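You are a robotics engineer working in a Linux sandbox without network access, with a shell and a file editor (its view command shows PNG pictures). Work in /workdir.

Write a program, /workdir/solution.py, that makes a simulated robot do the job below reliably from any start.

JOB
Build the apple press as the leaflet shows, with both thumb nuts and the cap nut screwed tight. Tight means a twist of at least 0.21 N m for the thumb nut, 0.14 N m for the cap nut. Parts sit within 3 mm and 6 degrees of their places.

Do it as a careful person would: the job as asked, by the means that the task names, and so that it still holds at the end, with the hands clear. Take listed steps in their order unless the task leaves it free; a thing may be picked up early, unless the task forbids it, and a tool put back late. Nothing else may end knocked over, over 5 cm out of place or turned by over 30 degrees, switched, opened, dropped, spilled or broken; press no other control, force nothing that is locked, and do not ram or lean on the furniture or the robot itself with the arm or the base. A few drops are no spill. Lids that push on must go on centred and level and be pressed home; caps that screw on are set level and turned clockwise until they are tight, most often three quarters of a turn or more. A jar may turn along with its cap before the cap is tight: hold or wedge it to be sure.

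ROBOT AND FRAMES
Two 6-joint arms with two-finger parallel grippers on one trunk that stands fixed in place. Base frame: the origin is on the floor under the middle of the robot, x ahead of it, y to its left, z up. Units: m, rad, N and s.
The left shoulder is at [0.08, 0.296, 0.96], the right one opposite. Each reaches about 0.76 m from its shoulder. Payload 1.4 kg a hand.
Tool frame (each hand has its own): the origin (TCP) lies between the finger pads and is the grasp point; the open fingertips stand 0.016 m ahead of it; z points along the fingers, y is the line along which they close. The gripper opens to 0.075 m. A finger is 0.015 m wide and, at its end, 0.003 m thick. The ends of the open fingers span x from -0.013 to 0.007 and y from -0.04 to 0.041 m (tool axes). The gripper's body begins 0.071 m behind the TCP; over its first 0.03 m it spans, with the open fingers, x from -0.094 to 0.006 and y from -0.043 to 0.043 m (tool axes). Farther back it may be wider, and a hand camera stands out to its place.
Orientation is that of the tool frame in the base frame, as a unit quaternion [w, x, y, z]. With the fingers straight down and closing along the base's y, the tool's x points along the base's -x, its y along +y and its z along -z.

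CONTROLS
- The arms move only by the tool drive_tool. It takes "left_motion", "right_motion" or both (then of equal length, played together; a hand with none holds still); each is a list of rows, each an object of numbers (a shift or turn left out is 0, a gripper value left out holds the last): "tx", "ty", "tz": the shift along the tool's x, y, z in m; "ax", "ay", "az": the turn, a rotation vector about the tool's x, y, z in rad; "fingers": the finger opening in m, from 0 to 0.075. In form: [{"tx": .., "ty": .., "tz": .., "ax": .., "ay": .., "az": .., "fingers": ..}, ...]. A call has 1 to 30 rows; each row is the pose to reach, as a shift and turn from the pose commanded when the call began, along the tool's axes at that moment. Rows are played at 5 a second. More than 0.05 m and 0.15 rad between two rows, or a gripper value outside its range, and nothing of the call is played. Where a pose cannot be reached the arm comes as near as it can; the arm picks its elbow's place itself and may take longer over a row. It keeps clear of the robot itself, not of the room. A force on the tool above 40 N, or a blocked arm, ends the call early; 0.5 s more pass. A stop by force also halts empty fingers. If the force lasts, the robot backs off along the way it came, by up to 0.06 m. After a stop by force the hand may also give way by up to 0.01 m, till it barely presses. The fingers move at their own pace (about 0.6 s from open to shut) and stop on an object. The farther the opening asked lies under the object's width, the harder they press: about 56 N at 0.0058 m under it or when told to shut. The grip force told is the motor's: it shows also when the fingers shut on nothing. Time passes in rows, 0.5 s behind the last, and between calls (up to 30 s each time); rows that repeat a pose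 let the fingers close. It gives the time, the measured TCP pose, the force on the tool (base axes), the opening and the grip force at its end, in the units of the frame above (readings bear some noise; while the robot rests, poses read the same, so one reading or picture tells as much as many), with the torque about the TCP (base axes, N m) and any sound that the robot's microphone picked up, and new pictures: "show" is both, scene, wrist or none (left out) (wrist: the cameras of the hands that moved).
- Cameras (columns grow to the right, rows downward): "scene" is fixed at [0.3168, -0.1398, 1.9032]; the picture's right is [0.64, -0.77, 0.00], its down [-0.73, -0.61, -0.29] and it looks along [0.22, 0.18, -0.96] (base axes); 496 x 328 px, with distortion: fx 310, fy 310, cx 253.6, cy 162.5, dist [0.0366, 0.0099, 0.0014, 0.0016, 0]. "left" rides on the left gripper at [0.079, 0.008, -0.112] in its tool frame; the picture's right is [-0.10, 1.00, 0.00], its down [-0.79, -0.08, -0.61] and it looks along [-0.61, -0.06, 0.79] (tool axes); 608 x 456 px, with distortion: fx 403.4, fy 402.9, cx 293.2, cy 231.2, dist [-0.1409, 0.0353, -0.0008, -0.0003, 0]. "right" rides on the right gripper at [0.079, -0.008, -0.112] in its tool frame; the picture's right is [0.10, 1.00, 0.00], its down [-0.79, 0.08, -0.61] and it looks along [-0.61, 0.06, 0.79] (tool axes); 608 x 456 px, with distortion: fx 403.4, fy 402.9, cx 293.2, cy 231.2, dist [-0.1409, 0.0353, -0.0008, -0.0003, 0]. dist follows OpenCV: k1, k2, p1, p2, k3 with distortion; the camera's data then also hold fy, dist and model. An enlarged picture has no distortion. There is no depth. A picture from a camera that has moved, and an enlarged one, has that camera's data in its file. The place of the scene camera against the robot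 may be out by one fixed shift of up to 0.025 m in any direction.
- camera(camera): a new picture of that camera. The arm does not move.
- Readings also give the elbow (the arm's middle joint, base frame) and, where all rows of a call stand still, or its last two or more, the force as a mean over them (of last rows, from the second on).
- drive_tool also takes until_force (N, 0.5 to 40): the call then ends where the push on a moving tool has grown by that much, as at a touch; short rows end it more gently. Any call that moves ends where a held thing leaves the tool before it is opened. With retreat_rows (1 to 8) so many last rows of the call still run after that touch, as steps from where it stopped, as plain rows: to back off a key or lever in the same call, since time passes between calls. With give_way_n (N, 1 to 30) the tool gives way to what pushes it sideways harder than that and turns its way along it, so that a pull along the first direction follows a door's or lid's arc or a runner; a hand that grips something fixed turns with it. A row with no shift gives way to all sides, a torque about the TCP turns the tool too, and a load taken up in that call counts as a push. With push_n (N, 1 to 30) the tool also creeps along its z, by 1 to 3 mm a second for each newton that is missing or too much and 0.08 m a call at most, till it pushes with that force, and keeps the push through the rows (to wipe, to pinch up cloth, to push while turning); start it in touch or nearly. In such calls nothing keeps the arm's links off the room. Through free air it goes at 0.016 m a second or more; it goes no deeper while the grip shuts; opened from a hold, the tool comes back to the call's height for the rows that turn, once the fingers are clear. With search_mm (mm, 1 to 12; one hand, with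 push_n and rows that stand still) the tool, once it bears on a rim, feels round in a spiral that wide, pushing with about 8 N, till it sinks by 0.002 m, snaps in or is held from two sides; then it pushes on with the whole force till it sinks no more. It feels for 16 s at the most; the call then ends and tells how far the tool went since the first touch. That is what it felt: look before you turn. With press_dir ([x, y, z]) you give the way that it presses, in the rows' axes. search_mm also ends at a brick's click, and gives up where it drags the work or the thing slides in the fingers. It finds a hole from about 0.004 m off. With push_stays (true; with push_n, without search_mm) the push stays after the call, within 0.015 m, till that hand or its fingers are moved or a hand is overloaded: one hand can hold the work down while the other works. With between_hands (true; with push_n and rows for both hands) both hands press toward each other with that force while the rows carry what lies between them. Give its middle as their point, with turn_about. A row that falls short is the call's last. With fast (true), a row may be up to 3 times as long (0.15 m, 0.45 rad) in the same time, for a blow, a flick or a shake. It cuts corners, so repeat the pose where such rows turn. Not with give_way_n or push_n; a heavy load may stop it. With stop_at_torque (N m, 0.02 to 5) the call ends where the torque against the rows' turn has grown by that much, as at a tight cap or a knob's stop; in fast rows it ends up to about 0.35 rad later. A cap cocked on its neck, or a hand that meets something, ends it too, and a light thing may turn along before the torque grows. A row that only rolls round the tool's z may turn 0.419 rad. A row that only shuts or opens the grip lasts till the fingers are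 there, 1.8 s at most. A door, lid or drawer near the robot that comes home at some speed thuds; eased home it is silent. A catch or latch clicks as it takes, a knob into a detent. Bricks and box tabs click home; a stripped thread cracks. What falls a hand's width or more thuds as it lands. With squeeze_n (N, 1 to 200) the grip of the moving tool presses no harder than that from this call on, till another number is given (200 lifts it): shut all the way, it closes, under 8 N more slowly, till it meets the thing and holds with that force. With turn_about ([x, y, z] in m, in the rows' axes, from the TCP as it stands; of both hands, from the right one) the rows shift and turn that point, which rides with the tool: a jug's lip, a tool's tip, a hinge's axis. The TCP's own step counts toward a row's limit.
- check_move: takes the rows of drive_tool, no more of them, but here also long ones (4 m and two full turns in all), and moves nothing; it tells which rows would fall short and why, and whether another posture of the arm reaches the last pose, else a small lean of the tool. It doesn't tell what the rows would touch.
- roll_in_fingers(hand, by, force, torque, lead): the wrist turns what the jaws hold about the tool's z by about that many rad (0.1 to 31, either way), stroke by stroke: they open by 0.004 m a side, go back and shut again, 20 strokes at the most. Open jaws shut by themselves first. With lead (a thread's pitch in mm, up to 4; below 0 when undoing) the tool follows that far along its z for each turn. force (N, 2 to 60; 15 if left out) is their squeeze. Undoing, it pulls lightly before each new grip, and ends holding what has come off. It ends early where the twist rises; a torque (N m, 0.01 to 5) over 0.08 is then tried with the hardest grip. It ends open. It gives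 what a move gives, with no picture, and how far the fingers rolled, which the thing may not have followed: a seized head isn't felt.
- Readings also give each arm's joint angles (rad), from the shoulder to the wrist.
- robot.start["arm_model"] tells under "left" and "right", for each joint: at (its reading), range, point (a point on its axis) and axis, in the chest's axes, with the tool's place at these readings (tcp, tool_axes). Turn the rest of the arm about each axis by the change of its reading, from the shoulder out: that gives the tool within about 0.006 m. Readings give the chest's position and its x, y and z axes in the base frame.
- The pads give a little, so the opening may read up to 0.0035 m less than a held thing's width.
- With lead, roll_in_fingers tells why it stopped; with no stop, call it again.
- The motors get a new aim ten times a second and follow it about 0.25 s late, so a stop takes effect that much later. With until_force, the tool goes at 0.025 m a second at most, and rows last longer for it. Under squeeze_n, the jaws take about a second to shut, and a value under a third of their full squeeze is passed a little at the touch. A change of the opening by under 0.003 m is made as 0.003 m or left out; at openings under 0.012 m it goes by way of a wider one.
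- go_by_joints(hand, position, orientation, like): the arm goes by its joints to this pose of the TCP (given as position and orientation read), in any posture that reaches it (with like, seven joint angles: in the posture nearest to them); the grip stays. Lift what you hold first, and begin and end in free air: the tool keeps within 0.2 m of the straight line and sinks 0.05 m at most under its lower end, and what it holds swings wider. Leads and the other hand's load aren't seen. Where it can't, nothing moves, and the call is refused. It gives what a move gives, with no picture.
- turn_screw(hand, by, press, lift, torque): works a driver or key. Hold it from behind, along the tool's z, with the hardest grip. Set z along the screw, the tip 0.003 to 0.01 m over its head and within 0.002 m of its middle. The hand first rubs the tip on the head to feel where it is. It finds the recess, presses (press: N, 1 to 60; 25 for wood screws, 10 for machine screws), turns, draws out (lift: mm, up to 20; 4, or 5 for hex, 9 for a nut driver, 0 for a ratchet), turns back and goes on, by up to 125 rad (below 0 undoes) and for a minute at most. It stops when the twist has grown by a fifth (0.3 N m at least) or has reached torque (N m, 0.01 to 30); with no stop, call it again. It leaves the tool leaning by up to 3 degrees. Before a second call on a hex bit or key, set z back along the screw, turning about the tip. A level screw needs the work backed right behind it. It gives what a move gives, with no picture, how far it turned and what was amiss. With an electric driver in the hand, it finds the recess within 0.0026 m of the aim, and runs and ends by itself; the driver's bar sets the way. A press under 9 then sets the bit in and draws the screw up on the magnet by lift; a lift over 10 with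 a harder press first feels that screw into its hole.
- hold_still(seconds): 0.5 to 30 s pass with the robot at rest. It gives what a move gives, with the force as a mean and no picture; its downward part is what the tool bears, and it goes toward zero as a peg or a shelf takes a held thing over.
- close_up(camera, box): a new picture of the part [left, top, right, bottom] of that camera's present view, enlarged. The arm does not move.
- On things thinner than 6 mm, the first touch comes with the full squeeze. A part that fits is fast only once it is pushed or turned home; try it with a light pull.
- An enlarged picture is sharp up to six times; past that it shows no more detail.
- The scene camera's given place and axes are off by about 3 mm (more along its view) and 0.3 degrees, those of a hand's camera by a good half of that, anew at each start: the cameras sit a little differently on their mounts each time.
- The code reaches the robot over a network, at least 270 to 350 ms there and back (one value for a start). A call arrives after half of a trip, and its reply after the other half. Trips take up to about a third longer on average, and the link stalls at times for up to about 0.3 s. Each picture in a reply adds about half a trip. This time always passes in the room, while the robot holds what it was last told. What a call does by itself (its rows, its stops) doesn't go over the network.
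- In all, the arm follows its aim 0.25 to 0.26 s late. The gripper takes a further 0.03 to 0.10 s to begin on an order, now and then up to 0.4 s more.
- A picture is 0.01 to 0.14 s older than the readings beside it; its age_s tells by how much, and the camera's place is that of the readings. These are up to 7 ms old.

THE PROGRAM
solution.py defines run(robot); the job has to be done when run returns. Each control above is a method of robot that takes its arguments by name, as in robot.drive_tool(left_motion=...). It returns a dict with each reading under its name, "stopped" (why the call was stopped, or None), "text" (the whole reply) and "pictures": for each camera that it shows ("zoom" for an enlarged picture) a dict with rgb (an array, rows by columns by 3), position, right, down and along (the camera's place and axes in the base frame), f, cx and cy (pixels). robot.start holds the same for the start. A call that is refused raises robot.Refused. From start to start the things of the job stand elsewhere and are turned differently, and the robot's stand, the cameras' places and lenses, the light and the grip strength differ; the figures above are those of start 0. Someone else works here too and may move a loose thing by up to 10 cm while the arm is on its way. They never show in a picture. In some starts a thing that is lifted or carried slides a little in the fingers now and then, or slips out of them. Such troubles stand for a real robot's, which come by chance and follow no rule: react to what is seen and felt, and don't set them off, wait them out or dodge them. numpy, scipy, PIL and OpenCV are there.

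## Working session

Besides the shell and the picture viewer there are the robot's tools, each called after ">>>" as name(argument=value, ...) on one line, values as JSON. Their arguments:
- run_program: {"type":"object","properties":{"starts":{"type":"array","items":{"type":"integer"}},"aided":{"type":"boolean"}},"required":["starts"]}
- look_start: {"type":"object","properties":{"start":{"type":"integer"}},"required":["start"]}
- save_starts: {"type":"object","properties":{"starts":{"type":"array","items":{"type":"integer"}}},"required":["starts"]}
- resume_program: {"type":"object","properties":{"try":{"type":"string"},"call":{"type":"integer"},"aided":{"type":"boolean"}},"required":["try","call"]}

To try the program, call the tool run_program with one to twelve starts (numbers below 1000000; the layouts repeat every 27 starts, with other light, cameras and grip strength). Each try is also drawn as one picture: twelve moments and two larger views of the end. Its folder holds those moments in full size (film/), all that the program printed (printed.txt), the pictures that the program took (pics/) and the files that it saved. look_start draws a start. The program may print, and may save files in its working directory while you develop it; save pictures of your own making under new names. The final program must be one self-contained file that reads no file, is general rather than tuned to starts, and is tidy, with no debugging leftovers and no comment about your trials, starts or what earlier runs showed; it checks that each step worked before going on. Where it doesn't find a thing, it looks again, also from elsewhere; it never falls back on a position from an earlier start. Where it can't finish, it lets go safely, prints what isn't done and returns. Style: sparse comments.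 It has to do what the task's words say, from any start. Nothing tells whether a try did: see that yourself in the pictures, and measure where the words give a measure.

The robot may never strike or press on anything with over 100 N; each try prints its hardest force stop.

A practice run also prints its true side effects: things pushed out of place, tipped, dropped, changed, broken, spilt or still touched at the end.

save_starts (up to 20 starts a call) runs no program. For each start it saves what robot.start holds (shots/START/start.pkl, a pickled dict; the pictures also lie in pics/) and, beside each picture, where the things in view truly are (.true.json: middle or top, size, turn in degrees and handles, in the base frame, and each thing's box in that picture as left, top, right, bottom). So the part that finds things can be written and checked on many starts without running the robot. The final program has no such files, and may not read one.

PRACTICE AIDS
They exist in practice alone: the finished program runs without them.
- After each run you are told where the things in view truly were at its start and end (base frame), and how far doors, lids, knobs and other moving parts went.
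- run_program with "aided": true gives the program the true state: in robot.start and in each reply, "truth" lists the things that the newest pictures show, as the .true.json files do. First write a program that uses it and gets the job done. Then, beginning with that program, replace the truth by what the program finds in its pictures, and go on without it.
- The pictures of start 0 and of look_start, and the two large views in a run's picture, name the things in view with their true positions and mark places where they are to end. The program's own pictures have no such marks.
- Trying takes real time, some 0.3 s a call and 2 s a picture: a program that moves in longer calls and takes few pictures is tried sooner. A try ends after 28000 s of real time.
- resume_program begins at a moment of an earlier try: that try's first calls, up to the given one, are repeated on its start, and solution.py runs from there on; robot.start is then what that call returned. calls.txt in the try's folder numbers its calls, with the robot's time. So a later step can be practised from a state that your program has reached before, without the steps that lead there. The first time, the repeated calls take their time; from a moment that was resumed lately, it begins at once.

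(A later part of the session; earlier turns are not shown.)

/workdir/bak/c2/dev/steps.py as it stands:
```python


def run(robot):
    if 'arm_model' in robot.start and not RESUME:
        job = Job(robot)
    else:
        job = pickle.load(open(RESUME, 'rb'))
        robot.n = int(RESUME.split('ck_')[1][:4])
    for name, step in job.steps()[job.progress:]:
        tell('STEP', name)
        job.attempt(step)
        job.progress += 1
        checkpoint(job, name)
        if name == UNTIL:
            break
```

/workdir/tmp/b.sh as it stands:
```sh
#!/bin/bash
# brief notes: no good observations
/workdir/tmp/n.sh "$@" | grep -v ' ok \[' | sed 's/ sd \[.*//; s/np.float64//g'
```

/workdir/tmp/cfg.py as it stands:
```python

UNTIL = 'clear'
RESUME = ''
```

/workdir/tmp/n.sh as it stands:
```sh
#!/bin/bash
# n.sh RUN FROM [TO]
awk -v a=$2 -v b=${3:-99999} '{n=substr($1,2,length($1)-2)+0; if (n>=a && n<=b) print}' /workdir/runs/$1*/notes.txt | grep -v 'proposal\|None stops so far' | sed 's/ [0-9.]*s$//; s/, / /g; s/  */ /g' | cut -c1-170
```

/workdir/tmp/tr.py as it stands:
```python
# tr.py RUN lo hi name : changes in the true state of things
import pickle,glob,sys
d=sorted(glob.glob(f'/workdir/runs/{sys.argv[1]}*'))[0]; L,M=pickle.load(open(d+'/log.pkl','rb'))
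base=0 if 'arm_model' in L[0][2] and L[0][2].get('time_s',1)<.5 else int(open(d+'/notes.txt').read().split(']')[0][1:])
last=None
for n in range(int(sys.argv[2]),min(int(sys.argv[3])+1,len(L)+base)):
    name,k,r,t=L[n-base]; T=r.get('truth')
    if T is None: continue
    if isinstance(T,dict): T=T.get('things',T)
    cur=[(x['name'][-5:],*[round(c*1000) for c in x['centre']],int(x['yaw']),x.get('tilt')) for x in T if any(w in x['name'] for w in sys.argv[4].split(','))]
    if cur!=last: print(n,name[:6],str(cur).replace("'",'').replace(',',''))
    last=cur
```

```bash
cd /workdir; tmp/b.sh 034_start43 142 225 | grep -v 'nudge\|stand by' | cut -c1-130 | head -90; python tmp/tr.py 034_start43 142 150 stave | cut -c1-330 | tail -3
```

```text
[142] 304s see left f735 ring: n=115 q=0.50 s=1.0 BAD [-0.2 -0.0 -0.1 -0.0 0.0 -0.1]
[142] 304s error [0.1 -0.3 -0.6 -0.4 -0.3 1.5]
[142] 304s placed stave [0.1 -0.3 -0.6 -0.4 -0.3 1.5]
[142] 304s STEP stave4
[142] 304s plan left stave cost 2.4 pitch 32 width 14.0 [0. 0. 0.087]
[147] 317s reach miss [-0.6 0.4 2. ] [0.0 -0.1 0.1]
[148] 318s closed 12.9 of 14.0 57.7
[154] 340s error [-9.0 -2.1 42.6 -0.2 0.0 -2.0]
[158] 345s see left f519 stave: n=202 q=0.49 s=2.9 BAD [-1.5 0.0 -0.4 0.0 1.0 0.6]
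[158] 345s error [-2.9 4.1 31.3 1.2 0.9 -1.6]
[158] 345s trim [-1.6 1.2 -0.0 0.1 0.3 -1.6] at 11.5
[159] 348s trim [0.5 -0.7 -0.0 -0.1 -0.3 -0.3] at 8.3
[160] 350s trim [-0.9 0.8 -0.0 0.1 -0.0 -0.6] at 10.9
[161] 352s trim [-0.2 0.6 -0.0 0.0 -0.2 -0.3] at 10.9
[162] 354s swung to 11.8 0.5 [-0.2 0.7 18.8 0.0 -0.2 -0.3]
[163] 356s swung to 31.8 0.0 [-1.9 4.3 33.1 1.4 0.4 -0.3]
[167] 358s see left f519 stave: n=308 q=0.43 s=3.3 BAD [-0.4 -0.0 -0.3 0.0 -0.2 -0.0]
[167] 358s error [-2.4 2.9 31.6 1.1 0.5 -2.2]
[167] 358s trim [-1.1 -0.1 -0.0 -0.0 -0.0 -2.2] at 11.8
[168] 362s trim [-1.7 -0.7 -0.0 -0.1 -0.2 -0.9] at 11.1
[169] 364s trim [-0.1 -0.3 -0.0 -0.0 -0.5 -1.0] at 12.1
[170] 365s swung to 11.8 0.5 [-0.1 0.5 19.9 0.1 -0.5 -1.1]
[171] 367s swung to 31.8 0.0 [-1.7 4.4 36.6 1.7 0.2 -1.1]
[175] 370s see left f518 stave: n=303 q=0.34 s=2.7 BAD [0.4 -0.1 0.1 -0.0 -0.7 -0.2]
[175] 370s error [-2.0 1.4 31.3 0.7 0.6 -2.2]
[175] 370s trim [-0.7 -1.5 -0.0 -0.4 0.1 -2.2] at 11.5
[176] 373s trim [0.3 -0.8 -0.0 -0.3 -0.5 -0.2] at 13.5
[177] 375s swung to 11.8 0.5 [-0.0 0.2 20.6 -0.1 -0.5 -0.3]
[178] 377s swung to 31.8 0.0 [-1.4 3.5 35.3 1.2 0.1 -0.3]
[182] 380s see left f517 stave: n=288 q=0.32 s=1.0 BAD [0.7 -0.0 0.1 -0.0 -0.5 0.1]
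[182] 380s error [-3.0 3.1 31.1 0.9 1.1 -2.7]
[182] 380s trim [-1.8 0.3 -0.0 -0.2 0.6 -2.7] at 11.3
[183] 383s trim [-0.4 0.2 -0.0 -0.1 -0.2 -0.3] at 10.5
[184] 385s swung to 11.8 0.5 [-0.5 0.5 20.2 -0.1 -0.3 -0.3]
[185] 387s swung to 31.8 0.0 [-1.1 1.7 24.2 0.3 -0.1 -0.3]
[189] 390s see left f515 stave: n=276 q=0.36 s=3.5 BAD [2.4 -0.0 0.4 -0.0 -1.1 -0.2]
[189] 390s error [-3.4 4.4 32.4 1.4 1.2 -2.4]
[189] 390s trim [-2.0 1.3 -0.0 0.2 0.7 -2.4] at 12.6
[190] 393s trim [-0.2 1.0 -0.0 0.3 -0.3 -0.2] at 12.4
[191] 395s trim [1.0 -2.2 -0.0 -0.0 -0.3 -0.3] at 5.7
[192] 397s trim [-0.9 2.1 -0.0 0.4 -0.2 -0.3] at 13.8
[193] 399s trim [0.4 -0.8 -0.0 0.1 -0.3 -0.3] at 8.0
[194] 400s trim [-0.4 1.4 -0.0 0.3 -0.2 -0.3] at 12.7
[195] 402s trim [0.0 0.6 -0.0 0.3 -0.2 -0.3] at 10.2
[196] 404s swung to 11.8 0.5 [-0.2 0.5 19.4 0.3 -0.2 -0.3]
[197] 406s swung to 31.8 0.0 [-1.9 4.2 33.5 1.6 0.4 -0.4]
[201] 409s see left f515 stave: n=250 q=0.32 s=1.7 BAD [1.3 -0.0 0.2 -0.0 -0.7 0.0]
[201] 409s error [-3.4 6.3 33.5 1.4 0.8 -2.4]
[201] 409s trim [-2.0 2.9 -0.0 0.1 0.2 -2.4] at 13.7
[202] 412s trim [-0.4 0.8 -0.0 -0.0 -0.6 -0.2] at 11.1
[203] 414s trim [-0.3 0.5 -0.0 -0.1 -0.6 -0.2] at 10.5
[205] 414s see left f516 stave: n=247 q=0.33 s=1.7 BAD [0.9 0.0 0.1 -0.0 -0.5 -0.3]
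[205] 414s error [-1.1 3.1 30.2 0.9 -0.5 -1.5]
[205] 414s trim [-0.0 0.5 -0.0 -0.1 -0.9 -1.5] at 10.4
[206] 417s swung to 11.8 0.5 [-0.3 1.1 20.6 0.0 -0.8 -1.5]
[207] 419s swung to 31.8 0.0 [-1.5 4.0 32.3 1.2 -0.3 -1.5]
[211] 422s see left f514 stave: n=240 q=0.35 s=3.5 BAD [-0.1 0.0 -0.2 0.0 -0.7 -0.3]
[211] 422s error [-1.5 3.3 31.6 1.0 0.7 -2.3]
[211] 422s trim [-0.2 0.3 -0.0 -0.1 0.2 -2.3] at 11.8
[212] 425s trim [0.4 0.5 -0.0 0.1 -0.5 -0.1] at 11.2
[213] 427s swung to 11.8 0.5 [0.1 1.2 20.4 0.2 -0.4 -0.1]
[214] 429s swung to 31.8 0.0 [-0.8 3.3 29.3 1.1 -0.0 -0.1]
[218] 432s see left f513 stave: n=240 q=0.36 s=1.2 BAD [0.6 0.0 0.2 -0.0 -0.4 0.1]
[218] 432s error [-1.0 1.1 30.4 0.6 0.7 -2.3]
[218] 432s trim [0.1 -1.6 -0.0 -0.4 0.2 -2.3] at 10.6
[219] 435s trim [0.9 0.7 -0.0 -0.0 -0.5 -0.4] at 13.4
[220] 437s trim [-0.8 0.4 -0.0 -0.1 -0.2 -0.2] at 13.5
[221] 438s swung to 11.8 0.5 [-1.1 0.8 19.8 -0.1 -0.2 -0.1]
[222] 440s swung to 31.8 0.0 [-2.2 3.3 29.8 1.0 0.2 -0.1]
[222] 440s SETBACK the stave does not go in fit
[225] 450s lowered to 0.0 1 [-0.8 0.6 14.3 0.4 0.1 0.1] [-0.9 -1.4 13.5]
142 close_ [(stave 471 349 805 -98 0) (stave 549 -60 835 127 0) (stave 465 299 805 -98 0) (stave 570 -23 835 173 0) (stave 527 241 805 -98 0) (stave 458 250 805 -98 0) (stave 451 200 805 -98 0) (stave 507 -72 835 -95 0)]
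149 drive_ [(stave 471 349 805 -98 0) (stave 549 -60 835 127 0) (stave 465 299 805 -98 0) (stave 570 -23 835 173 0) (stave 528 241 835 -98 0) (stave 458 250 805 -98 0) (stave 451 200 805 -98 0) (stave 507 -72 835 -95 0)]
150 drive_ [(stave 471 349 805 -98 0) (stave 549 -60 835 127 0) (stave 465 299 805 -98 0) (stave 570 -23 835 173 0) (stave 528 241 836 -98 0) (stave 458 250 805 -98 0) (stave 451 200 805 -98 0) (stave 507 -72 835 -95 0)]
```

```bash
cd /workdir && wc -l src/* && ls runs | tail -8 && cat go.sh build.sh && cat dev/steps.py
```

```text
   118 src/a_math.py
   154 src/b_shapes.py
   149 src/c_parts.py
   167 src/d_vision.py
   122 src/e_world.py
   445 src/f_arm.py
    97 src/g_see.py
   160 src/h_find.py
   226 src/i_plan.py
   288 src/j_handle.py
   106 src/j_screw.py
   221 src/k_job.py
  2253 total
031_start8
031_start9
032_start3
033_start3
034_start28
034_start34
034_start43
034_start47
#!/bin/bash
# go.sh UNTIL [RUN STEPNAME]: development build that stops after a step, optionally resuming after one
cd /workdir
if [ -n "$2" ]; then CK=$(ls /workdir/runs/$2*/ck_*_$3.pkl | head -1); echo $CK; else CK=""; fi
echo -e "\nUNTIL = '$1'\nRESUME = '$CK'" > tmp/cfg.py
./build.sh tmp/cfg.py dev/steps.py $4
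#!/bin/bash
# build.sh [extra files]: development build; build.sh final: the program alone
cd /workdir
if [ "$1" = final ]; then cat src/*.py | grep -v '# dev$' > solution.py; else (echo "__name__='sol'"; cat src/*.py "$@" dev/wrap.py) > solution.py; fi
python -c "import ast;ast.parse(open('/workdir/solution.py').read())"


def run(robot):
    if 'arm_model' in robot.start and robot.start.get('time_s', 1) < 0.5:
        job = Job(robot)
    else:
        job = upgrade(pickle.load(open(RESUME, 'rb')))
        robot.n = int(RESUME.split('ck_')[1][:4])
    for name, step in job.steps()[job.progress:]:
        if name in globals().get('SKIP', ()): continue
        note('STEP', name)
        trouble = job.attempt(step)
        if trouble:
            tell('GAVE UP', name, trouble); break
        job.progress += 1
        checkpoint(job, name)
        if name == UNTIL:
            break
    tell('END', name, f'real {time.time() - T0:.0f}')


def upgrade(job):
    for arm in job.world.arms:
        arm.__dict__.setdefault('extra', np.zeros((2, 6))); arm.__dict__.setdefault('shut', False)
    job.__dict__.setdefault('edge', 0.37); job.__dict__.setdefault('missing', [])
    for b in job.world.bodies:
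        b.__dict__.setdefault('seat', b.rel if b.parent and b.parent.kind is not RACK else None); b.__dict__.setdefault('haunts', []); b.__dict__.setdefault('tried', [])
    return job
```

```bash
cd /workdir && cat src/a_math.py src/b_shapes.py src/c_parts.py
```

```text
"""Builds the apple press.

Every part is measured by fitting an edge model to the pictures. One Kalman filter
holds the poses of the parts together with the calibration of the arms and cameras.
"""
from itertools import product

import cv2
import numpy as np
from scipy.linalg import block_diag
from scipy.spatial import ConvexHull
from scipy.spatial.distance import cdist

MM = 0.001
DEG = np.pi / 180
TABLE = 0.74
UP = np.array([0.0, 0.0, 1.0])
DOWN = np.diag([-1.0, 1.0, -1.0])


class Setback(Exception):
    """A step did not work out and may be tried again."""


class Lost(Setback):
    def __init__(self, body):
        super().__init__(f'the {body.name} is not where it was')
        self.body = body


# ---------------------------------------------------------------- geometry

def turn(v):
    return cv2.Rodrigues(np.array(v, float))[0]


def unturn(R):
    return cv2.Rodrigues(np.ascontiguousarray(R))[0].ravel()


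def pose(R=np.eye(3), p=(0, 0, 0)):
    T = np.eye(4)
    T[:3, :3], T[:3, 3] = R, p
    return T


def flat(x=0.0, y=0.0, z=0.0, yaw=0.0):
    return pose(turn([0, 0, yaw]), (x, y, z))


def leaning(p, heading, pitch):
    """A tool pose whose fingers lean from straight down toward the heading."""
    return pose(turn([0, 0, heading]) @ turn([0, -pitch, 0]) @ DOWN, p)


def moved(T, by):
    return pose(T[:3, :3], T[:3, 3] + by)


def inv(T):
    return pose(T[:3, :3].T, -T[:3, :3].T @ T[:3, 3])


def exp(x):
    return pose(turn(x[3:]), x[:3])


def log(T):
    return np.r_[T[:3, 3], unturn(T[:3, :3])]


def between(A, B, t):
    R = turn(t * unturn(B[:3, :3] @ A[:3, :3].T)) @ A[:3, :3]
    return pose(R, A[:3, 3] + t * (B[:3, 3] - A[:3, 3]))


def adjoint(T):
    R, A = T[:3, :3], np.zeros((6, 6))
    A[:3, :3] = A[3:, 3:] = R
    A[:3, 3:] = np.cross(T[:3, 3], R.T).T
    return A


def apply(T, P):
    return P @ T[:3, :3].T + T[:3, 3]


def norm(v):
    return np.linalg.norm(v, axis=-1)


def yaw_of(T):
    return np.arctan2(T[1, 0], T[0, 0])


def tilt_of(T):
    return np.arccos(np.clip(T[2, 2], -1, 1))


def wrap(a, period=2 * np.pi):
    return (a + period / 2) % period - period / 2


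def from_quaternion(q):
    w, v = q[0], np.array(q[1:], float)
    return turn(2 * np.arctan2(norm(v), w) * v / max(norm(v), 1e-12))


def to_quaternion(R):
    v = unturn(R)
    return [float(c) for c in np.r_[np.cos(norm(v) / 2), v * np.sinc(norm(v) / (2 * np.pi)) / 2]]


def spread(xy, z, tilt, yaw):
    """Covariance of a pose from its deviations in mm and degrees."""
    return np.diag(np.r_[np.broadcast_to(xy, 2) * MM, z * MM, np.broadcast_to(tilt, 2) * DEG, yaw * DEG] ** 2)


# ---------------------------------------------------------------- shapes

def ngon(r, n=12, x=0.0, y=0.0, phase=0.0):
    a = phase + np.arange(n) * 2 * np.pi / n
    return np.c_[x + r * np.cos(a), y + r * np.sin(a)]


def octagon(half):
    return ngon(half / np.cos(np.pi / 8), 8, phase=np.pi / 8)


def rect(hx, hy, x=0.0, y=0.0):
    return np.array([[x + hx, y + hy], [x - hx, y + hy], [x - hx, y - hy], [x + hx, y - hy]], float)


def level(outline, z):
    return np.c_[outline, np.full(len(outline), z)]


def turned(outline, a):
    return outline @ turn([0, 0, a])[:2, :2].T


class Shape:
    """The edges and convex solids of a thing, given in mm and kept in m."""

    def __init__(self):
        self.lines, self.circles, self.cones, self.tori, self.hulls = [], [], [], [], []

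    def edge(self, a, b):
        self.lines.append(np.array([a, b], float) * MM)

    def loop(self, outline, z):
        P = level(outline, z)
        for a, b in zip(P, np.roll(P, -1, 0)):
            self.edge(a, b)

    def circle(self, r, z, x=0.0, y=0.0):
        self.circles.append(np.array([x, y, z, r]) * MM)

    def solid(self, *corners):
        self.hulls.append(np.vstack(corners) * MM)

    def prism(self, outline, z0, z1, top=None, ends=(0, 1), ribs=True):
        top = outline if top is None else top
        self.solid(level(outline, z0), level(top, z1))
        for end in ends:
            self.loop((outline, top)[end], (z0, z1)[end])
        if ribs:
            for a, b in zip(level(outline, z0), level(top, z1)):
                self.edge(a, b)

    def cylinder(self, r, z0, z1, x=0.0, y=0.0, ends=(0, 1), solid=True):
        self.cones.append(np.array([x, y, z0, z1, r]) * MM)
        if solid:
            self.solid(level(ngon(r, 16, x, y), z0), level(ngon(r, 16, x, y), z1))
        for end in ends:
            self.circle(r, (z0, z1)[end], x, y)

    def tube(self, outer, inner, z0, z1, skip=()):
        for k in range(len(outer)):
            if k not in skip:
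                piece = np.array([outer[k - 1], outer[k], inner[k], inner[k - 1]])
                self.solid(level(piece, z0), level(piece, z1))

    def done(self):
        self.lines = np.array(self.lines).reshape(-1, 2, 3)
        self.circles = np.array(self.circles).reshape(-1, 4)
        hulls = [ConvexHull(H) for H in self.hulls]
        faces = [np.unique(np.round(H.equations, 7), axis=0) for H in hulls]
        self.faces = np.array([np.resize(F, (max(map(len, faces)), 4)) for F in faces])
        self.low = np.array([H.min(0) for H in self.hulls])
        self.high = np.array([H.max(0) for H in self.hulls])
        self.corners = np.vstack(self.hulls)
        self.centre = (self.low.min(0) + self.high.max(0)) / 2
        self.radius = norm(self.corners - self.centre).max()
        self._triangles = np.vstack([H.points[H.simplices] for H in hulls])
        self._skins = {}
        return self

    def skin(self, step):
        """Points spread over the surface."""
        if step not in self._skins:
            points = []
            for a, b, c in self._triangles:
                n = int(max(norm(b - a), norm(c - a), norm(c - b)) / (0.7 * step)) + 1
                i, j = np.triu_indices(n + 1)
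                points.append(a + np.outer(i, b - a) / n + np.outer(j - i, c - a) / n)
            P = np.vstack([self.corners] + points)
            keep = np.unique(np.round(P / step).astype(int) @ [1, 1 << 10, 1 << 20], return_index=True)[1]
            self._skins[step] = np.vstack([np.unique(self.corners, axis=0), P[keep[keep >= len(self.corners)]]])
        return self._skins[step]

    def outline(self, eye, step):
        """Points and directions along every edge and silhouette."""
        lines = [self.lines]
        for x, y, z0, z1, r in self.cones:
            d = np.hypot(eye[0] - x, eye[1] - y)
            if d > r:
                for side in (-1, 1):
                    a = np.arctan2(eye[1] - y, eye[0] - x) + side * np.arccos(r / d)
                    lines.append([[[x + r * np.cos(a), y + r * np.sin(a), z] for z in (z0, z1)]])
        lines = np.vstack(lines)
        along = lines[:, 1] - lines[:, 0]
        i, t = self._divide(norm(along), step)
        P, D = [lines[i, 0] + t[:, None] * along[i]], [along[i] / norm(along[i])[:, None]]
        i, t = self._divide(2 * np.pi * self.circles[:, 3], step)
        out = np.c_[np.cos(2 * np.pi * t), np.sin(2 * np.pi * t), 0 * t]
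        P.append(self.circles[i, :3] + self.circles[i, 3:] * out)
        D.append(np.cross(UP, out))
        for R, r, z in self.tori:
            out = level(ngon(1, int(2 * np.pi * R / step) + 1), 0)
            core = R * out + z * UP
            across, height = ((eye - core) * out).sum(1), eye[2] - z
            for side in (-1, 1):
                b = np.arctan2(height, across) + side * np.arccos(np.minimum(r / np.hypot(height, across), 1))
                P.append(core + r * (np.cos(b)[:, None] * out + np.sin(b)[:, None] * UP))
                D.append(np.cross(UP, out))
        return np.vstack(P), np.vstack(D)

    @staticmethod
    def _divide(lengths, step):
        n = (lengths / step + 0.7).astype(int)
        i = np.repeat(np.arange(len(n)), n)
        return i, (np.arange(len(i)) - (np.cumsum(n) - n)[i] + 0.5) / n[i]

    def hides(self, P, eye, grow=-0.3 * MM):
        """Which of the points lie behind this shape, seen from the eye."""
        V = eye - P
        C = (self.low + self.high) / 2 - eye
        nearest = np.clip(-(V @ C.T) / (V * V).sum(1)[:, None], 0, 1)
        gap = (C * C).sum(1) + 2 * nearest * (V @ C.T) + nearest ** 2 * (V * V).sum(1)[:, None]
        i, k = np.nonzero(gap < (norm(self.high - self.low) / 2 + abs(grow)) ** 2)
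        F = self.faces[k]
        a = np.einsum('nfc,nc->nf', F[..., :3], P[i]) + F[..., 3] - grow
        b = np.einsum('nfc,nc->nf', F[..., :3], V[i])
        b[np.abs(b) < 1e-9] = 1e-9
        enter = np.where(b < 0, -a / b, 0).max(1, initial=0)
        leave = np.where(b > 0, -a / b, 1).min(1, initial=1)
        hidden = np.zeros(len(P), bool)
        hidden[i[enter < leave]] = True
        return hidden

    def distance(self, P, radii, cap):
        """The least distance of the spheres from this shape, up to the cap."""
        near = norm(np.maximum(np.maximum(self.low.min(0) - P, P - self.high.max(0)), 0)) < cap + radii
        P, radii = P[near], radii[near]
        box = norm(np.maximum(np.maximum(self.low - P[:, None], P[:, None] - self.high), 0))
        i, k = np.nonzero(box < cap + radii[:, None])
        F = self.faces[k]
        d = (np.einsum('nfc,nc->nf', F[..., :3], P[i]) + F[..., 3]).max(1, initial=-1)
        return (np.where(d > 0, np.maximum(d, box[i, k]), d) - radii[i]).min(initial=cap)


def stand_shape(floor=39.8, rim=53.5, under=33.1, R=83.7, boss=45.4, boss_z=57.3, top=42.9, top_z=61.2, post=98.5,
                post_r=7.95, shoulder=185, stud=4.8, tip=212, spout=111.5, ear_x=113.2, ear_z=47.6):
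    s = Shape()
    s.cylinder(R, under, rim, solid=False)
    s.solid(level(ngon(R, 16), under), level(ngon(R, 16), floor))
    s.tube(ngon(R, 24), ngon(R - 2.7, 24), floor, rim, skip=(18, 19))
    s.prism(octagon(boss), floor, boss_z)
    s.prism(octagon(boss), boss_z, top_z, octagon(top), ends=(1,), ribs=False)
    for r, n in ((0, 1), (10.5, 6), (21, 12), (31.5, 18)):
        for x, y in ngon(r, n):
            s.circle(1.85, top_z, x, y)
    for side in (-1, 1):
        s.cylinder(post_r, ear_z, shoulder, side * post, ends=(1,))
        s.cylinder(stud, shoulder, tip - 1.5, side * post, ends=())
        s.circle(stud - 1.2, tip, side * post)
        s.prism(rect((ear_x - R) / 2, 15.5, side * (ear_x + R) / 2), 33.6, ear_z)
    s.prism(rect(13, (spout - R) / 2, 0, -(spout + R) / 2), under, 47, ends=(0,))
    for k in range(4):
        leg = np.array([[80, -8.4, 31], [116, -8.4, 4], [116, 8.4, 4], [80, 8.4, 31]])
        leg = apply(flat(yaw=(k + 0.5) * np.pi / 2), leg)
        for i in range(3):
            s.edge(leg[i], leg[i + 1])
        s.solid(leg, leg - [0, 0, 4])
    return s.done()


def ring_shape(out=67.55, inn=46.75, h=19.8, wall=2.7, pw=18.2):
    s = Shape()
    s.tube(octagon(out), octagon(inn), 0, h)
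    for half in (out, inn):
        s.loop(octagon(half), 0)
        s.loop(octagon(half), h)
    for k in range(8):
        s.loop(turned(rect((out - inn) / 2 - wall, pw, (out + inn) / 2), k * np.pi / 4), h)
    return s.done()


def stave_shape(t=6.9, w=17.45, sh=94.5, tt=3.5, ch=106.3, ct=1.3, cw=15.3, h=110, z0=0.0, c=1.0):
    s = Shape()
    s.prism(rect(t, w), z0 + c, sh, ends=(1,))
    s.loop(rect(t - c, w - c), z0)
    s.prism(rect(tt, w), sh, ch, ends=(1,))
    s.prism(rect(tt, w), ch, h, rect(ct, cw), ends=(1,), ribs=False)
    return s.done()


def hoop_shape(out=64.15, inn=61.35, h=25.7):
    s = Shape()
    s.tube(octagon(out), octagon(inn), 0, h)
    for half in (out, inn):
        s.loop(octagon(half), 0)
        s.loop(octagon(half), h)
    return s.done()


def plate_shape(R=47.4, h=12.4, stem=13.15, cr=12.65, top=67.2):
    s = Shape()
    s.cylinder(R, 0, h)
    s.cylinder(stem, h, top - 1, ends=())
    s.circle(cr, top)
    return s.done()


def beam_shape(L=115.1, w=15, h=16.9, hole=98.5, hr=5.8, hub=20.1, hub0=-0.7, hub1=19.3, sr=7.9, s0=-36, s1=49.5,
               sq=5, sq1=61, st=4, top=71.2):
    s = Shape()
    s.prism(rect(L, w), 0, h)
    for side in (-1, 1):
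        s.circle(hr, h, side * hole)
    s.cylinder(hub, hub0, hub1)
    s.cylinder(sr, s0, s1, ends=())
    s.prism(rect(sq, sq), s1, sq1, ends=(1,))
    s.cylinder(st, sq1, top - 1, ends=())
    s.circle(st - 1.2, top)
    return s.done()


def wheel_shape(R=48.9, r=5.85, z=6.8, hub=16, face=14.5, h=14, sq=5.55):
    s = Shape()
    s.tori.append((R * MM, r * MM, z * MM))
    s.tube(ngon(R + 0.75 * r, 16), ngon(R - 0.65 * r, 16), z - 0.65 * r, z + 0.65 * r)
    s.cylinder(hub, 1, h - 1.4)
    s.circle(face, h)
    s.loop(rect(sq, sq), h)
    for k in range(4):
        base, top = (turned(rect((R - r - hub) / 2 - 1, w, (R - r + hub) / 2), k * np.pi / 2) for w in (3.5, 2.7))
        for spoke, height in ((base, 4.1), (top, 9.95)):
            s.edge(*level(spoke[:2], height))
            s.edge(*level(spoke[2:], height))
        s.solid(level(base, 4.1), level(base, 8.3), level(top, 9.95))
    return s.done()


def nut_shape(neck=10.8, R=14.75, z0=5.5, z1=16, top=14.1, h=17, hole=5.3):
    s = Shape()
    s.cylinder(neck, 0, z0, ends=(0,))
    s.cylinder(R, z0, z1, ends=(0,))
    s.circle(top, h)
    s.circle(hole, h)
    return s.done()


def cap_shape(neck=10.1, R=13.1, z0=5.1, z1=16.5, r2=12.6, z2=17.1, r3=10.1, z3=20):
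    s = Shape()
    s.cylinder(neck, 0, z0, ends=(0,))
    s.cylinder(R, z0, z1, ends=(0,))
    s.circle(r2, z2)
    s.circle(r3, z3)
    s.solid(level(ngon(11), z1), level(ngon(r3 - 0.5), z3 - 0.3), level(ngon(4), 22.5))
    return s.done()


def rack_shape(L=99.5, w=63, h=10, ox=13.3, oy=23.6, ix=8.8, iy=19.3, top=26.3):
    s = Shape()
    s.prism(rect(L, w), 0, h)
    for x, y in SLOTS / MM:
        s.prism(rect(ox, oy, x, y), h, top, ends=(1,), ribs=False)
        s.loop(rect(ix, iy, x, y), top)
    return s.done()


def rest_shape(L=79.5, w=27, h=12, x=66.2, cx=7.8, cy=23.3, top=57.5):
    s = Shape()
    s.prism(rect(L, w), 0, h)
    for side in (-1, 1):
        s.prism(rect(cx, cy, side * x), h, top)
    return s.done()


def hand_shape(opening):
    s = Shape()
    for side in (-1, 1):
        def finger(*P):
            return (np.array(P, float) + [0, opening / 2, 0]) * [1, side, 1]
        tip, heel, tip_back = (7.4, -0.8, 11.4), (-4.4, -0.8, 11.4), (7.4, 2.1, 11.4)
        knee, root, root_back = (8.2, 6.3, -15.4), (8.6, 1.6, -48), (8.6, 19.6, -48)
        for a, b in ((tip, root), (tip_back, knee), (knee, root_back), (heel, (-39.9, 1, -27)), (tip, heel)):
            s.edge(*finger(a, b))
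        waist = (knee, (8.2, 1, -15.4), (-29, 0, -15.4), (-29, 4.3, -15.4))
        s.solid(finger(tip, heel, tip_back, (-4.4, 2.1, 11.4), (1.5, 0, 15.5), (-2, 0, 15.5), *waist))
        s.solid(finger(root, root_back, (-60, 1, -48), (-60, 19.6, -48), *waist))
        s.solid(finger(*level(rect(51.5, 10.5, -42.5, 10.5), -48), *level(rect(51.5, 13, -42.5, 13), -66)))
    s.solid(level(rect(51, 45, -43), -58), level(rect(51, 45, -43), -85))
    return s.done()


SLOTS = np.array([[x, y] for y in (-35, 35) for x in (-75, -25, 25, 75)]) * MM
```

```bash
cd /workdir && cat src/d_vision.py src/e_world.py
```

```text
# ---------------------------------------------------------------- pictures

def camera_pose(picture):
    u, _, v = np.linalg.svd(np.c_[picture['right'], picture['down'], picture['along']])
    return pose(u @ v, picture['position'])


def edge_maps(image):
    """Edge strength for each of eight directions, less the clutter around it."""
    gx, gy = cv2.Sobel(image, -1, 1, 0, scale=1 / 8), cv2.Sobel(image, -1, 0, 1, scale=1 / 8)
    add = np.ones((1, 3), np.float32)
    xx, xy, yy = (cv2.transform(g, add) for g in (gx * gx, gx * gy, gy * gy))
    total = xx + yy + 1e-6
    strength, c2, s2 = total / (total + 25), (xx - yy) / total, 2 * xy / total
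    maps = []
    for a in np.arange(8) * np.pi / 4:
        share = (1 + float(np.cos(a)) * c2 + float(np.sin(a)) * s2) / 2
        share *= share
        e = cv2.GaussianBlur(strength * share * share, (0, 0), 0.8)
        maps.append(e - 0.7 * cv2.blur(e, (11, 11)))
    return np.array(maps)


def direction_bins(normals):
    return np.round(np.arctan2(normals[:, 1], normals[:, 0]) / (np.pi / 8)).astype(int) % 8


class Lens:
    def __init__(self, picture):
        self.size = np.array(picture['rgb'].shape[1::-1])
        self.f = np.array([picture['f'], picture.get('fy', picture['f'])])
        self.c = np.array([picture['cx'], picture['cy']]) - 0.5
        self.dist = np.array(picture.get('dist', np.zeros(5)), float)

    def pixels(self, C):
        z = np.maximum(C[..., 2], 1e-3)
        x, y = C[..., 0] / z, C[..., 1] / z
        k1, k2, p1, p2, k3 = self.dist
        r2 = np.minimum(x * x + y * y, 1.5)
        g = 1 + r2 * (k1 + r2 * (k2 + r2 * k3))
        return np.stack([x * g + 2 * p1 * x * y + p2 * (r2 + 2 * x * x),
                         y * g + p1 * (r2 + 2 * y * y) + 2 * p2 * x * y], -1) * self.f + self.c

    def inside(self, uv, border=3):
        return ((uv > border) & (uv < self.size - 1 - border)).all(-1)


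class View(Lens):
    """A picture, and what stood between its camera and the work when it was taken."""

    def __init__(self, picture, camera):
        super().__init__(picture)
        self.camera, self.rgb = camera, picture['rgb']
        self.image = cv2.GaussianBlur(np.sqrt(self.rgb.astype(np.float32) + 4) * 16, (0, 0), 0.7)
        self._maps = {}

    def maps(self, shrink):
        if shrink not in self._maps:
            image = self.image
            if shrink > 1:
                image = cv2.resize(cv2.GaussianBlur(image, (0, 0), 0.4 * shrink), None, fx=1 / shrink, fy=1 / shrink)
            self._maps[shrink] = edge_maps(image)
        return self._maps[shrink]

    def peaks(self, uv, normals, reach):
        """Places and strengths of the edges that cross each normal."""
        steps = np.arange(-reach - 2, reach + 3)
        profile = 0
        for side in (-1.5, 0, 1.5):
            at = (uv + side * normals[:, ::-1] * [-1, 1])[:, None] + normals[:, None] * steps[:, None]
            at = at.astype(np.float32)
            profile += cv2.remap(self.image, at[..., 0], at[..., 1], cv2.INTER_LINEAR,
                                 borderMode=cv2.BORDER_REPLICATE) / 3
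        slope = norm(profile[:, 2:] - profile[:, :-2]) / 2
        a, b, c = slope[:, :-2], slope[:, 1:-1], slope[:, 2:]
        top = (b > a) & (b >= c) & (b > 1.2)
        place = steps[2:-2] + np.where(top, 0.5 * (a - c) / np.minimum(a - 2 * b + c, -1e-6), 0)
        return place, np.where(top, b * b / (b * b + 16), 0)


class Match:
    """Fits a shape to a view, from a pose T in the camera's frame with covariance S."""

    def __init__(self, view, shape, T, S, screens):
        self.view, self.shape, self.screens = view, shape, screens
        self.prior, self.T, self.S = T, T, S
        self.quality, self.count, self.share, self.surprise = 0.0, 0, 0.0, 0.0
        self.information = None

    def sample(self, spacing):
        eye = inv(self.T)[:3, 3]
        self.scale = self.view.f[0] / norm(eye - self.shape.centre)
        P, D = self.shape.outline(eye, spacing / self.scale)
        C = apply(self.T, P)
        inside = self.view.inside(self.view.pixels(C)) & (C[:, 2] > 0.02)
        keep = np.flatnonzero(inside)[::inside.sum() // 900 + 1]
        facing = keep[~self.shape.hides(P[keep], eye)]
        keep = facing[~self.screens(C[facing])]
        self.P, self.D, self.count = P[keep], D[keep], len(keep)
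        self.share = inside.mean() * len(keep) / max(len(facing), 1)
        return self.count >= 12

    def linearise(self):
        """Pixels, their normals, and how the pixels move with the pose."""
        C, R = apply(self.T, self.P), self.T[:3, :3]
        uv = self.view.pixels(C)
        G = np.stack([self.view.pixels(C + 1e-5 * axis) - uv for axis in R.T], -1) / 1e-5
        along = np.einsum('nuc,nc->nu', G, self.D)
        normals = along[:, ::-1] * [1, -1] / (norm(along)[:, None] + 1e-9)
        return uv, normals, np.concatenate([G, np.cross(self.P[:, None], G)], -1)

    def search(self):
        """Beam search through the likely poses, from coarse edge maps to fine ones."""
        rng = np.random.default_rng(0)
        root = np.linalg.cholesky(self.S + 1e-14 * np.eye(6))
        J = self.linearise()[2].reshape(-1, 6) @ root
        _, blur, axes = np.linalg.svd(J / np.sqrt(self.count), full_matrices=False)
        if blur[0] < 1.5:
            return True
        root = root @ axes.T
        shrink = int(2 ** np.clip(np.floor(np.log2(blur[0] / 3)), 0, 3))
        beam = best = np.zeros(6)
        width = np.full(6, 1.4)
        for shrink in [s for s in (8, 4, 2, 1) for _ in range(2) if s <= shrink]:
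            pick = slice(None, None, self.count // 200 + 1)
            uv, normals, J = (a[pick] for a in self.linearise())
            beam = np.atleast_2d(beam)
            trials = beam[np.arange(2500) % len(beam)] + width * (blur > 0.4) * rng.standard_normal((2500, 6))
            trials[:len(beam)] = beam
            maps = self.view.maps(shrink)
            shifts = ((trials - best) @ root.T).astype(np.float32)
            x, y = (np.clip((uv[:, k] + 0.5 + shifts @ J[:, k].T.astype(np.float32)) / shrink, 0,
                            maps.shape[2 - k] - 1).astype(int) for k in (0, 1))
            score = maps[direction_bins(normals), y, x].mean(1) - 0.002 * (trials ** 2).sum(1)
            beam = trials[np.argsort(-score)[:25]]
            best, width = beam[0], np.minimum(0.9 * shrink / np.maximum(blur, 1e-6), 0.7)
            self.T = self.prior @ exp(root @ best)
        return self.sample(5)

    def run(self):
        if not self.sample(5) or not self.search():
            return self
        # Three more unknowns take up how much the thing is wider, deeper or taller than its model.
        stiffness = np.linalg.inv(self.S + 1e-14 * np.eye(6))
        priors = block_diag(stiffness, np.eye(3) / (0.2 * MM) ** 2)
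        for width in (2.0, 1.4, 1.0, 0.8):
            uv, normals, J = self.linearise()
            J = np.einsum('nu,nuc->nc', normals, J)
            J = np.c_[J, J[:, :3] * np.tanh((self.P - self.shape.centre) / (3 * MM))]
            place, strength = self.view.peaks(uv, normals, int(3 * width + 1))
            strength *= self.view.inside(uv)[:, None]
            # Errors along one edge go together, so many points count as few.
            noise = (0.3 ** 2 + (0.12 * MM * self.scale) ** 2) * max(self.count / 25, 1)
            offset, step = np.r_[log(inv(self.prior) @ self.T), 0, 0, 0], np.zeros(9)
            for _ in range(6):
                w = strength * np.exp(-0.5 * ((place - (J @ step)[:, None]) / width) ** 2)
                total = w.sum(1)
                target, weight = (w * place).sum(1) / (total + 1e-9), total / (total + 0.15)
                H = (J.T * weight) @ J / noise
                step = np.linalg.solve(H + priors, J.T @ (weight * target) / noise - priors @ offset)
            self.T = self.T @ exp(step[:6])
        self.information = H[:6, :6] - H[:6, 6:] @ np.linalg.solve((H + priors)[6:, 6:], H[6:, :6])
        offset = log(inv(self.prior) @ self.T)
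        self.quality, self.surprise = weight.mean(), np.sqrt(offset @ stiffness @ offset)
        return self


# ---------------------------------------------------------------- the estimate

class Frame:
    """A pose on its parent (or in the room) whose error is part of the filter."""

    def __init__(self, world, parent, T, S):
        self.world, self.parent, self.rel = world, parent, T
        self.states = world.add(self, S)

    @property
    def T(self):
        return self.parent.T @ self.rel if self.parent else self.rel

    def jacobian(self):
        J = np.zeros((6, len(self.world.P)))
        if self.parent:
            J = adjoint(inv(self.rel)) @ self.parent.jacobian()
        J[:, self.states] += np.eye(6)
        return J

    def correct(self, dx):
        self.rel = self.rel @ exp(dx)

    def loosen(self, S):
        self.world.P[self.states, self.states] += S

    def put(self, parent, T, S):
        """Forgets the pose and starts from a new one."""
        self.parent, self.rel = parent, T
        self.world.P[self.states] = self.world.P[:, self.states] = 0
        self.loosen(S)

    def attach(self, parent):
        """Keeps the pose, but from now on rides on another parent."""
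        rel = inv(parent.T) @ self.T if parent else self.T
        J, P = self.jacobian(), self.world.P
        if parent:
            J -= adjoint(inv(rel)) @ parent.jacobian()
        P[self.states] = J @ P
        P[:, self.states] = P @ J.T
        self.parent, self.rel = parent, rel

    def relative(self, base):
        """The pose in another frame, and its Jacobian."""
        T = inv(base.T) @ self.T
        return T, self.jacobian() - adjoint(inv(T)) @ base.jacobian()


class Body(Frame):
    def __init__(self, world, name, shape, parent, T, S):
        super().__init__(world, parent, T, S)
        self.name, self.shape = name, shape
        self.seat, self.haunts, self.tried = None, [], []


class World:
    def __init__(self):
        self.P, self.frames = np.zeros((0, 0)), []
        self.bodies, self.arms = [], []

    def add(self, frame, S):
        n = len(self.P)
        self.P = np.pad(self.P, (0, len(S)))
        self.P[n:, n:] = S
        self.frames.append(frame)
        return slice(n, len(self.P))

    def correct(self, dx):
        for frame in self.frames:
            frame.correct(dx[frame.states])

    def take_readings(self, reply):
        for arm in self.arms:
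            arm.take_readings(reply)

    def screens(self, camera, body, at=None):
        """A test for points, in the camera's frame, that something other than the body hides."""
        eye = inv(camera.T if at is None else at)
        hands = [arm.hand for arm in self.arms if at is None or arm.camera is not camera]
        solids = [(b.shape, inv(eye @ b.T)) for b in self.bodies + hands if b is not body]
        balls = [arm.balls() for arm in self.arms if arm.camera is not camera]
        centres, radii = apply(eye, np.vstack([b[0] for b in balls])), np.concatenate([b[1] for b in balls])

        def blocked(C, centres, radii):
            t = np.clip(C @ centres.T / (C * C).sum(1)[:, None], 0, 1)
            return norm(t[..., None] * C[:, None] - centres) < radii

        def test(C):
            hidden = blocked(C, centres, radii).any(1)
            for shape, T in solids:
                near = blocked(C, apply(inv(T), shape.centre)[None], shape.radius)[:, 0]
                i = np.flatnonzero(near & ~hidden)
                if len(i):
                    hidden[i] = shape.hides(apply(T, C[i]), T[:3, 3], 0.2 * MM)
            return hidden
        return test

    def match(self, view, body):
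        T, A = body.relative(view.camera)
        return Match(view, body.shape, T, A @ self.P @ A.T, self.screens(view.camera, body)).run()

    def accept(self, match, body):
        """Iterated Kalman update with the pose that the match has found."""
        camera, dx = match.view.camera, np.zeros(len(self.P))
        for _ in range(3 if norm(log(inv(match.prior) @ match.T)[3:]) > 0.5 * DEG else 1):
            T, A = body.relative(camera)
            PA = self.P @ A.T
            S = A @ PA + 1e-14 * np.eye(6)
            new = PA @ np.linalg.solve(S, log(inv(T) @ match.T) + A @ dx)
            self.correct(new - dx)
            dx = new
        self.P -= PA @ np.linalg.solve(np.eye(6) + match.information @ S, match.information) @ PA.T
        self.P = (self.P + self.P.T) / 2

    def observe(self, view, body, least=0.5):
        match = self.match(view, body)
        match.good = match.quality > least and match.surprise < 6
        if match.good:
            self.accept(match, body)
        return match
```

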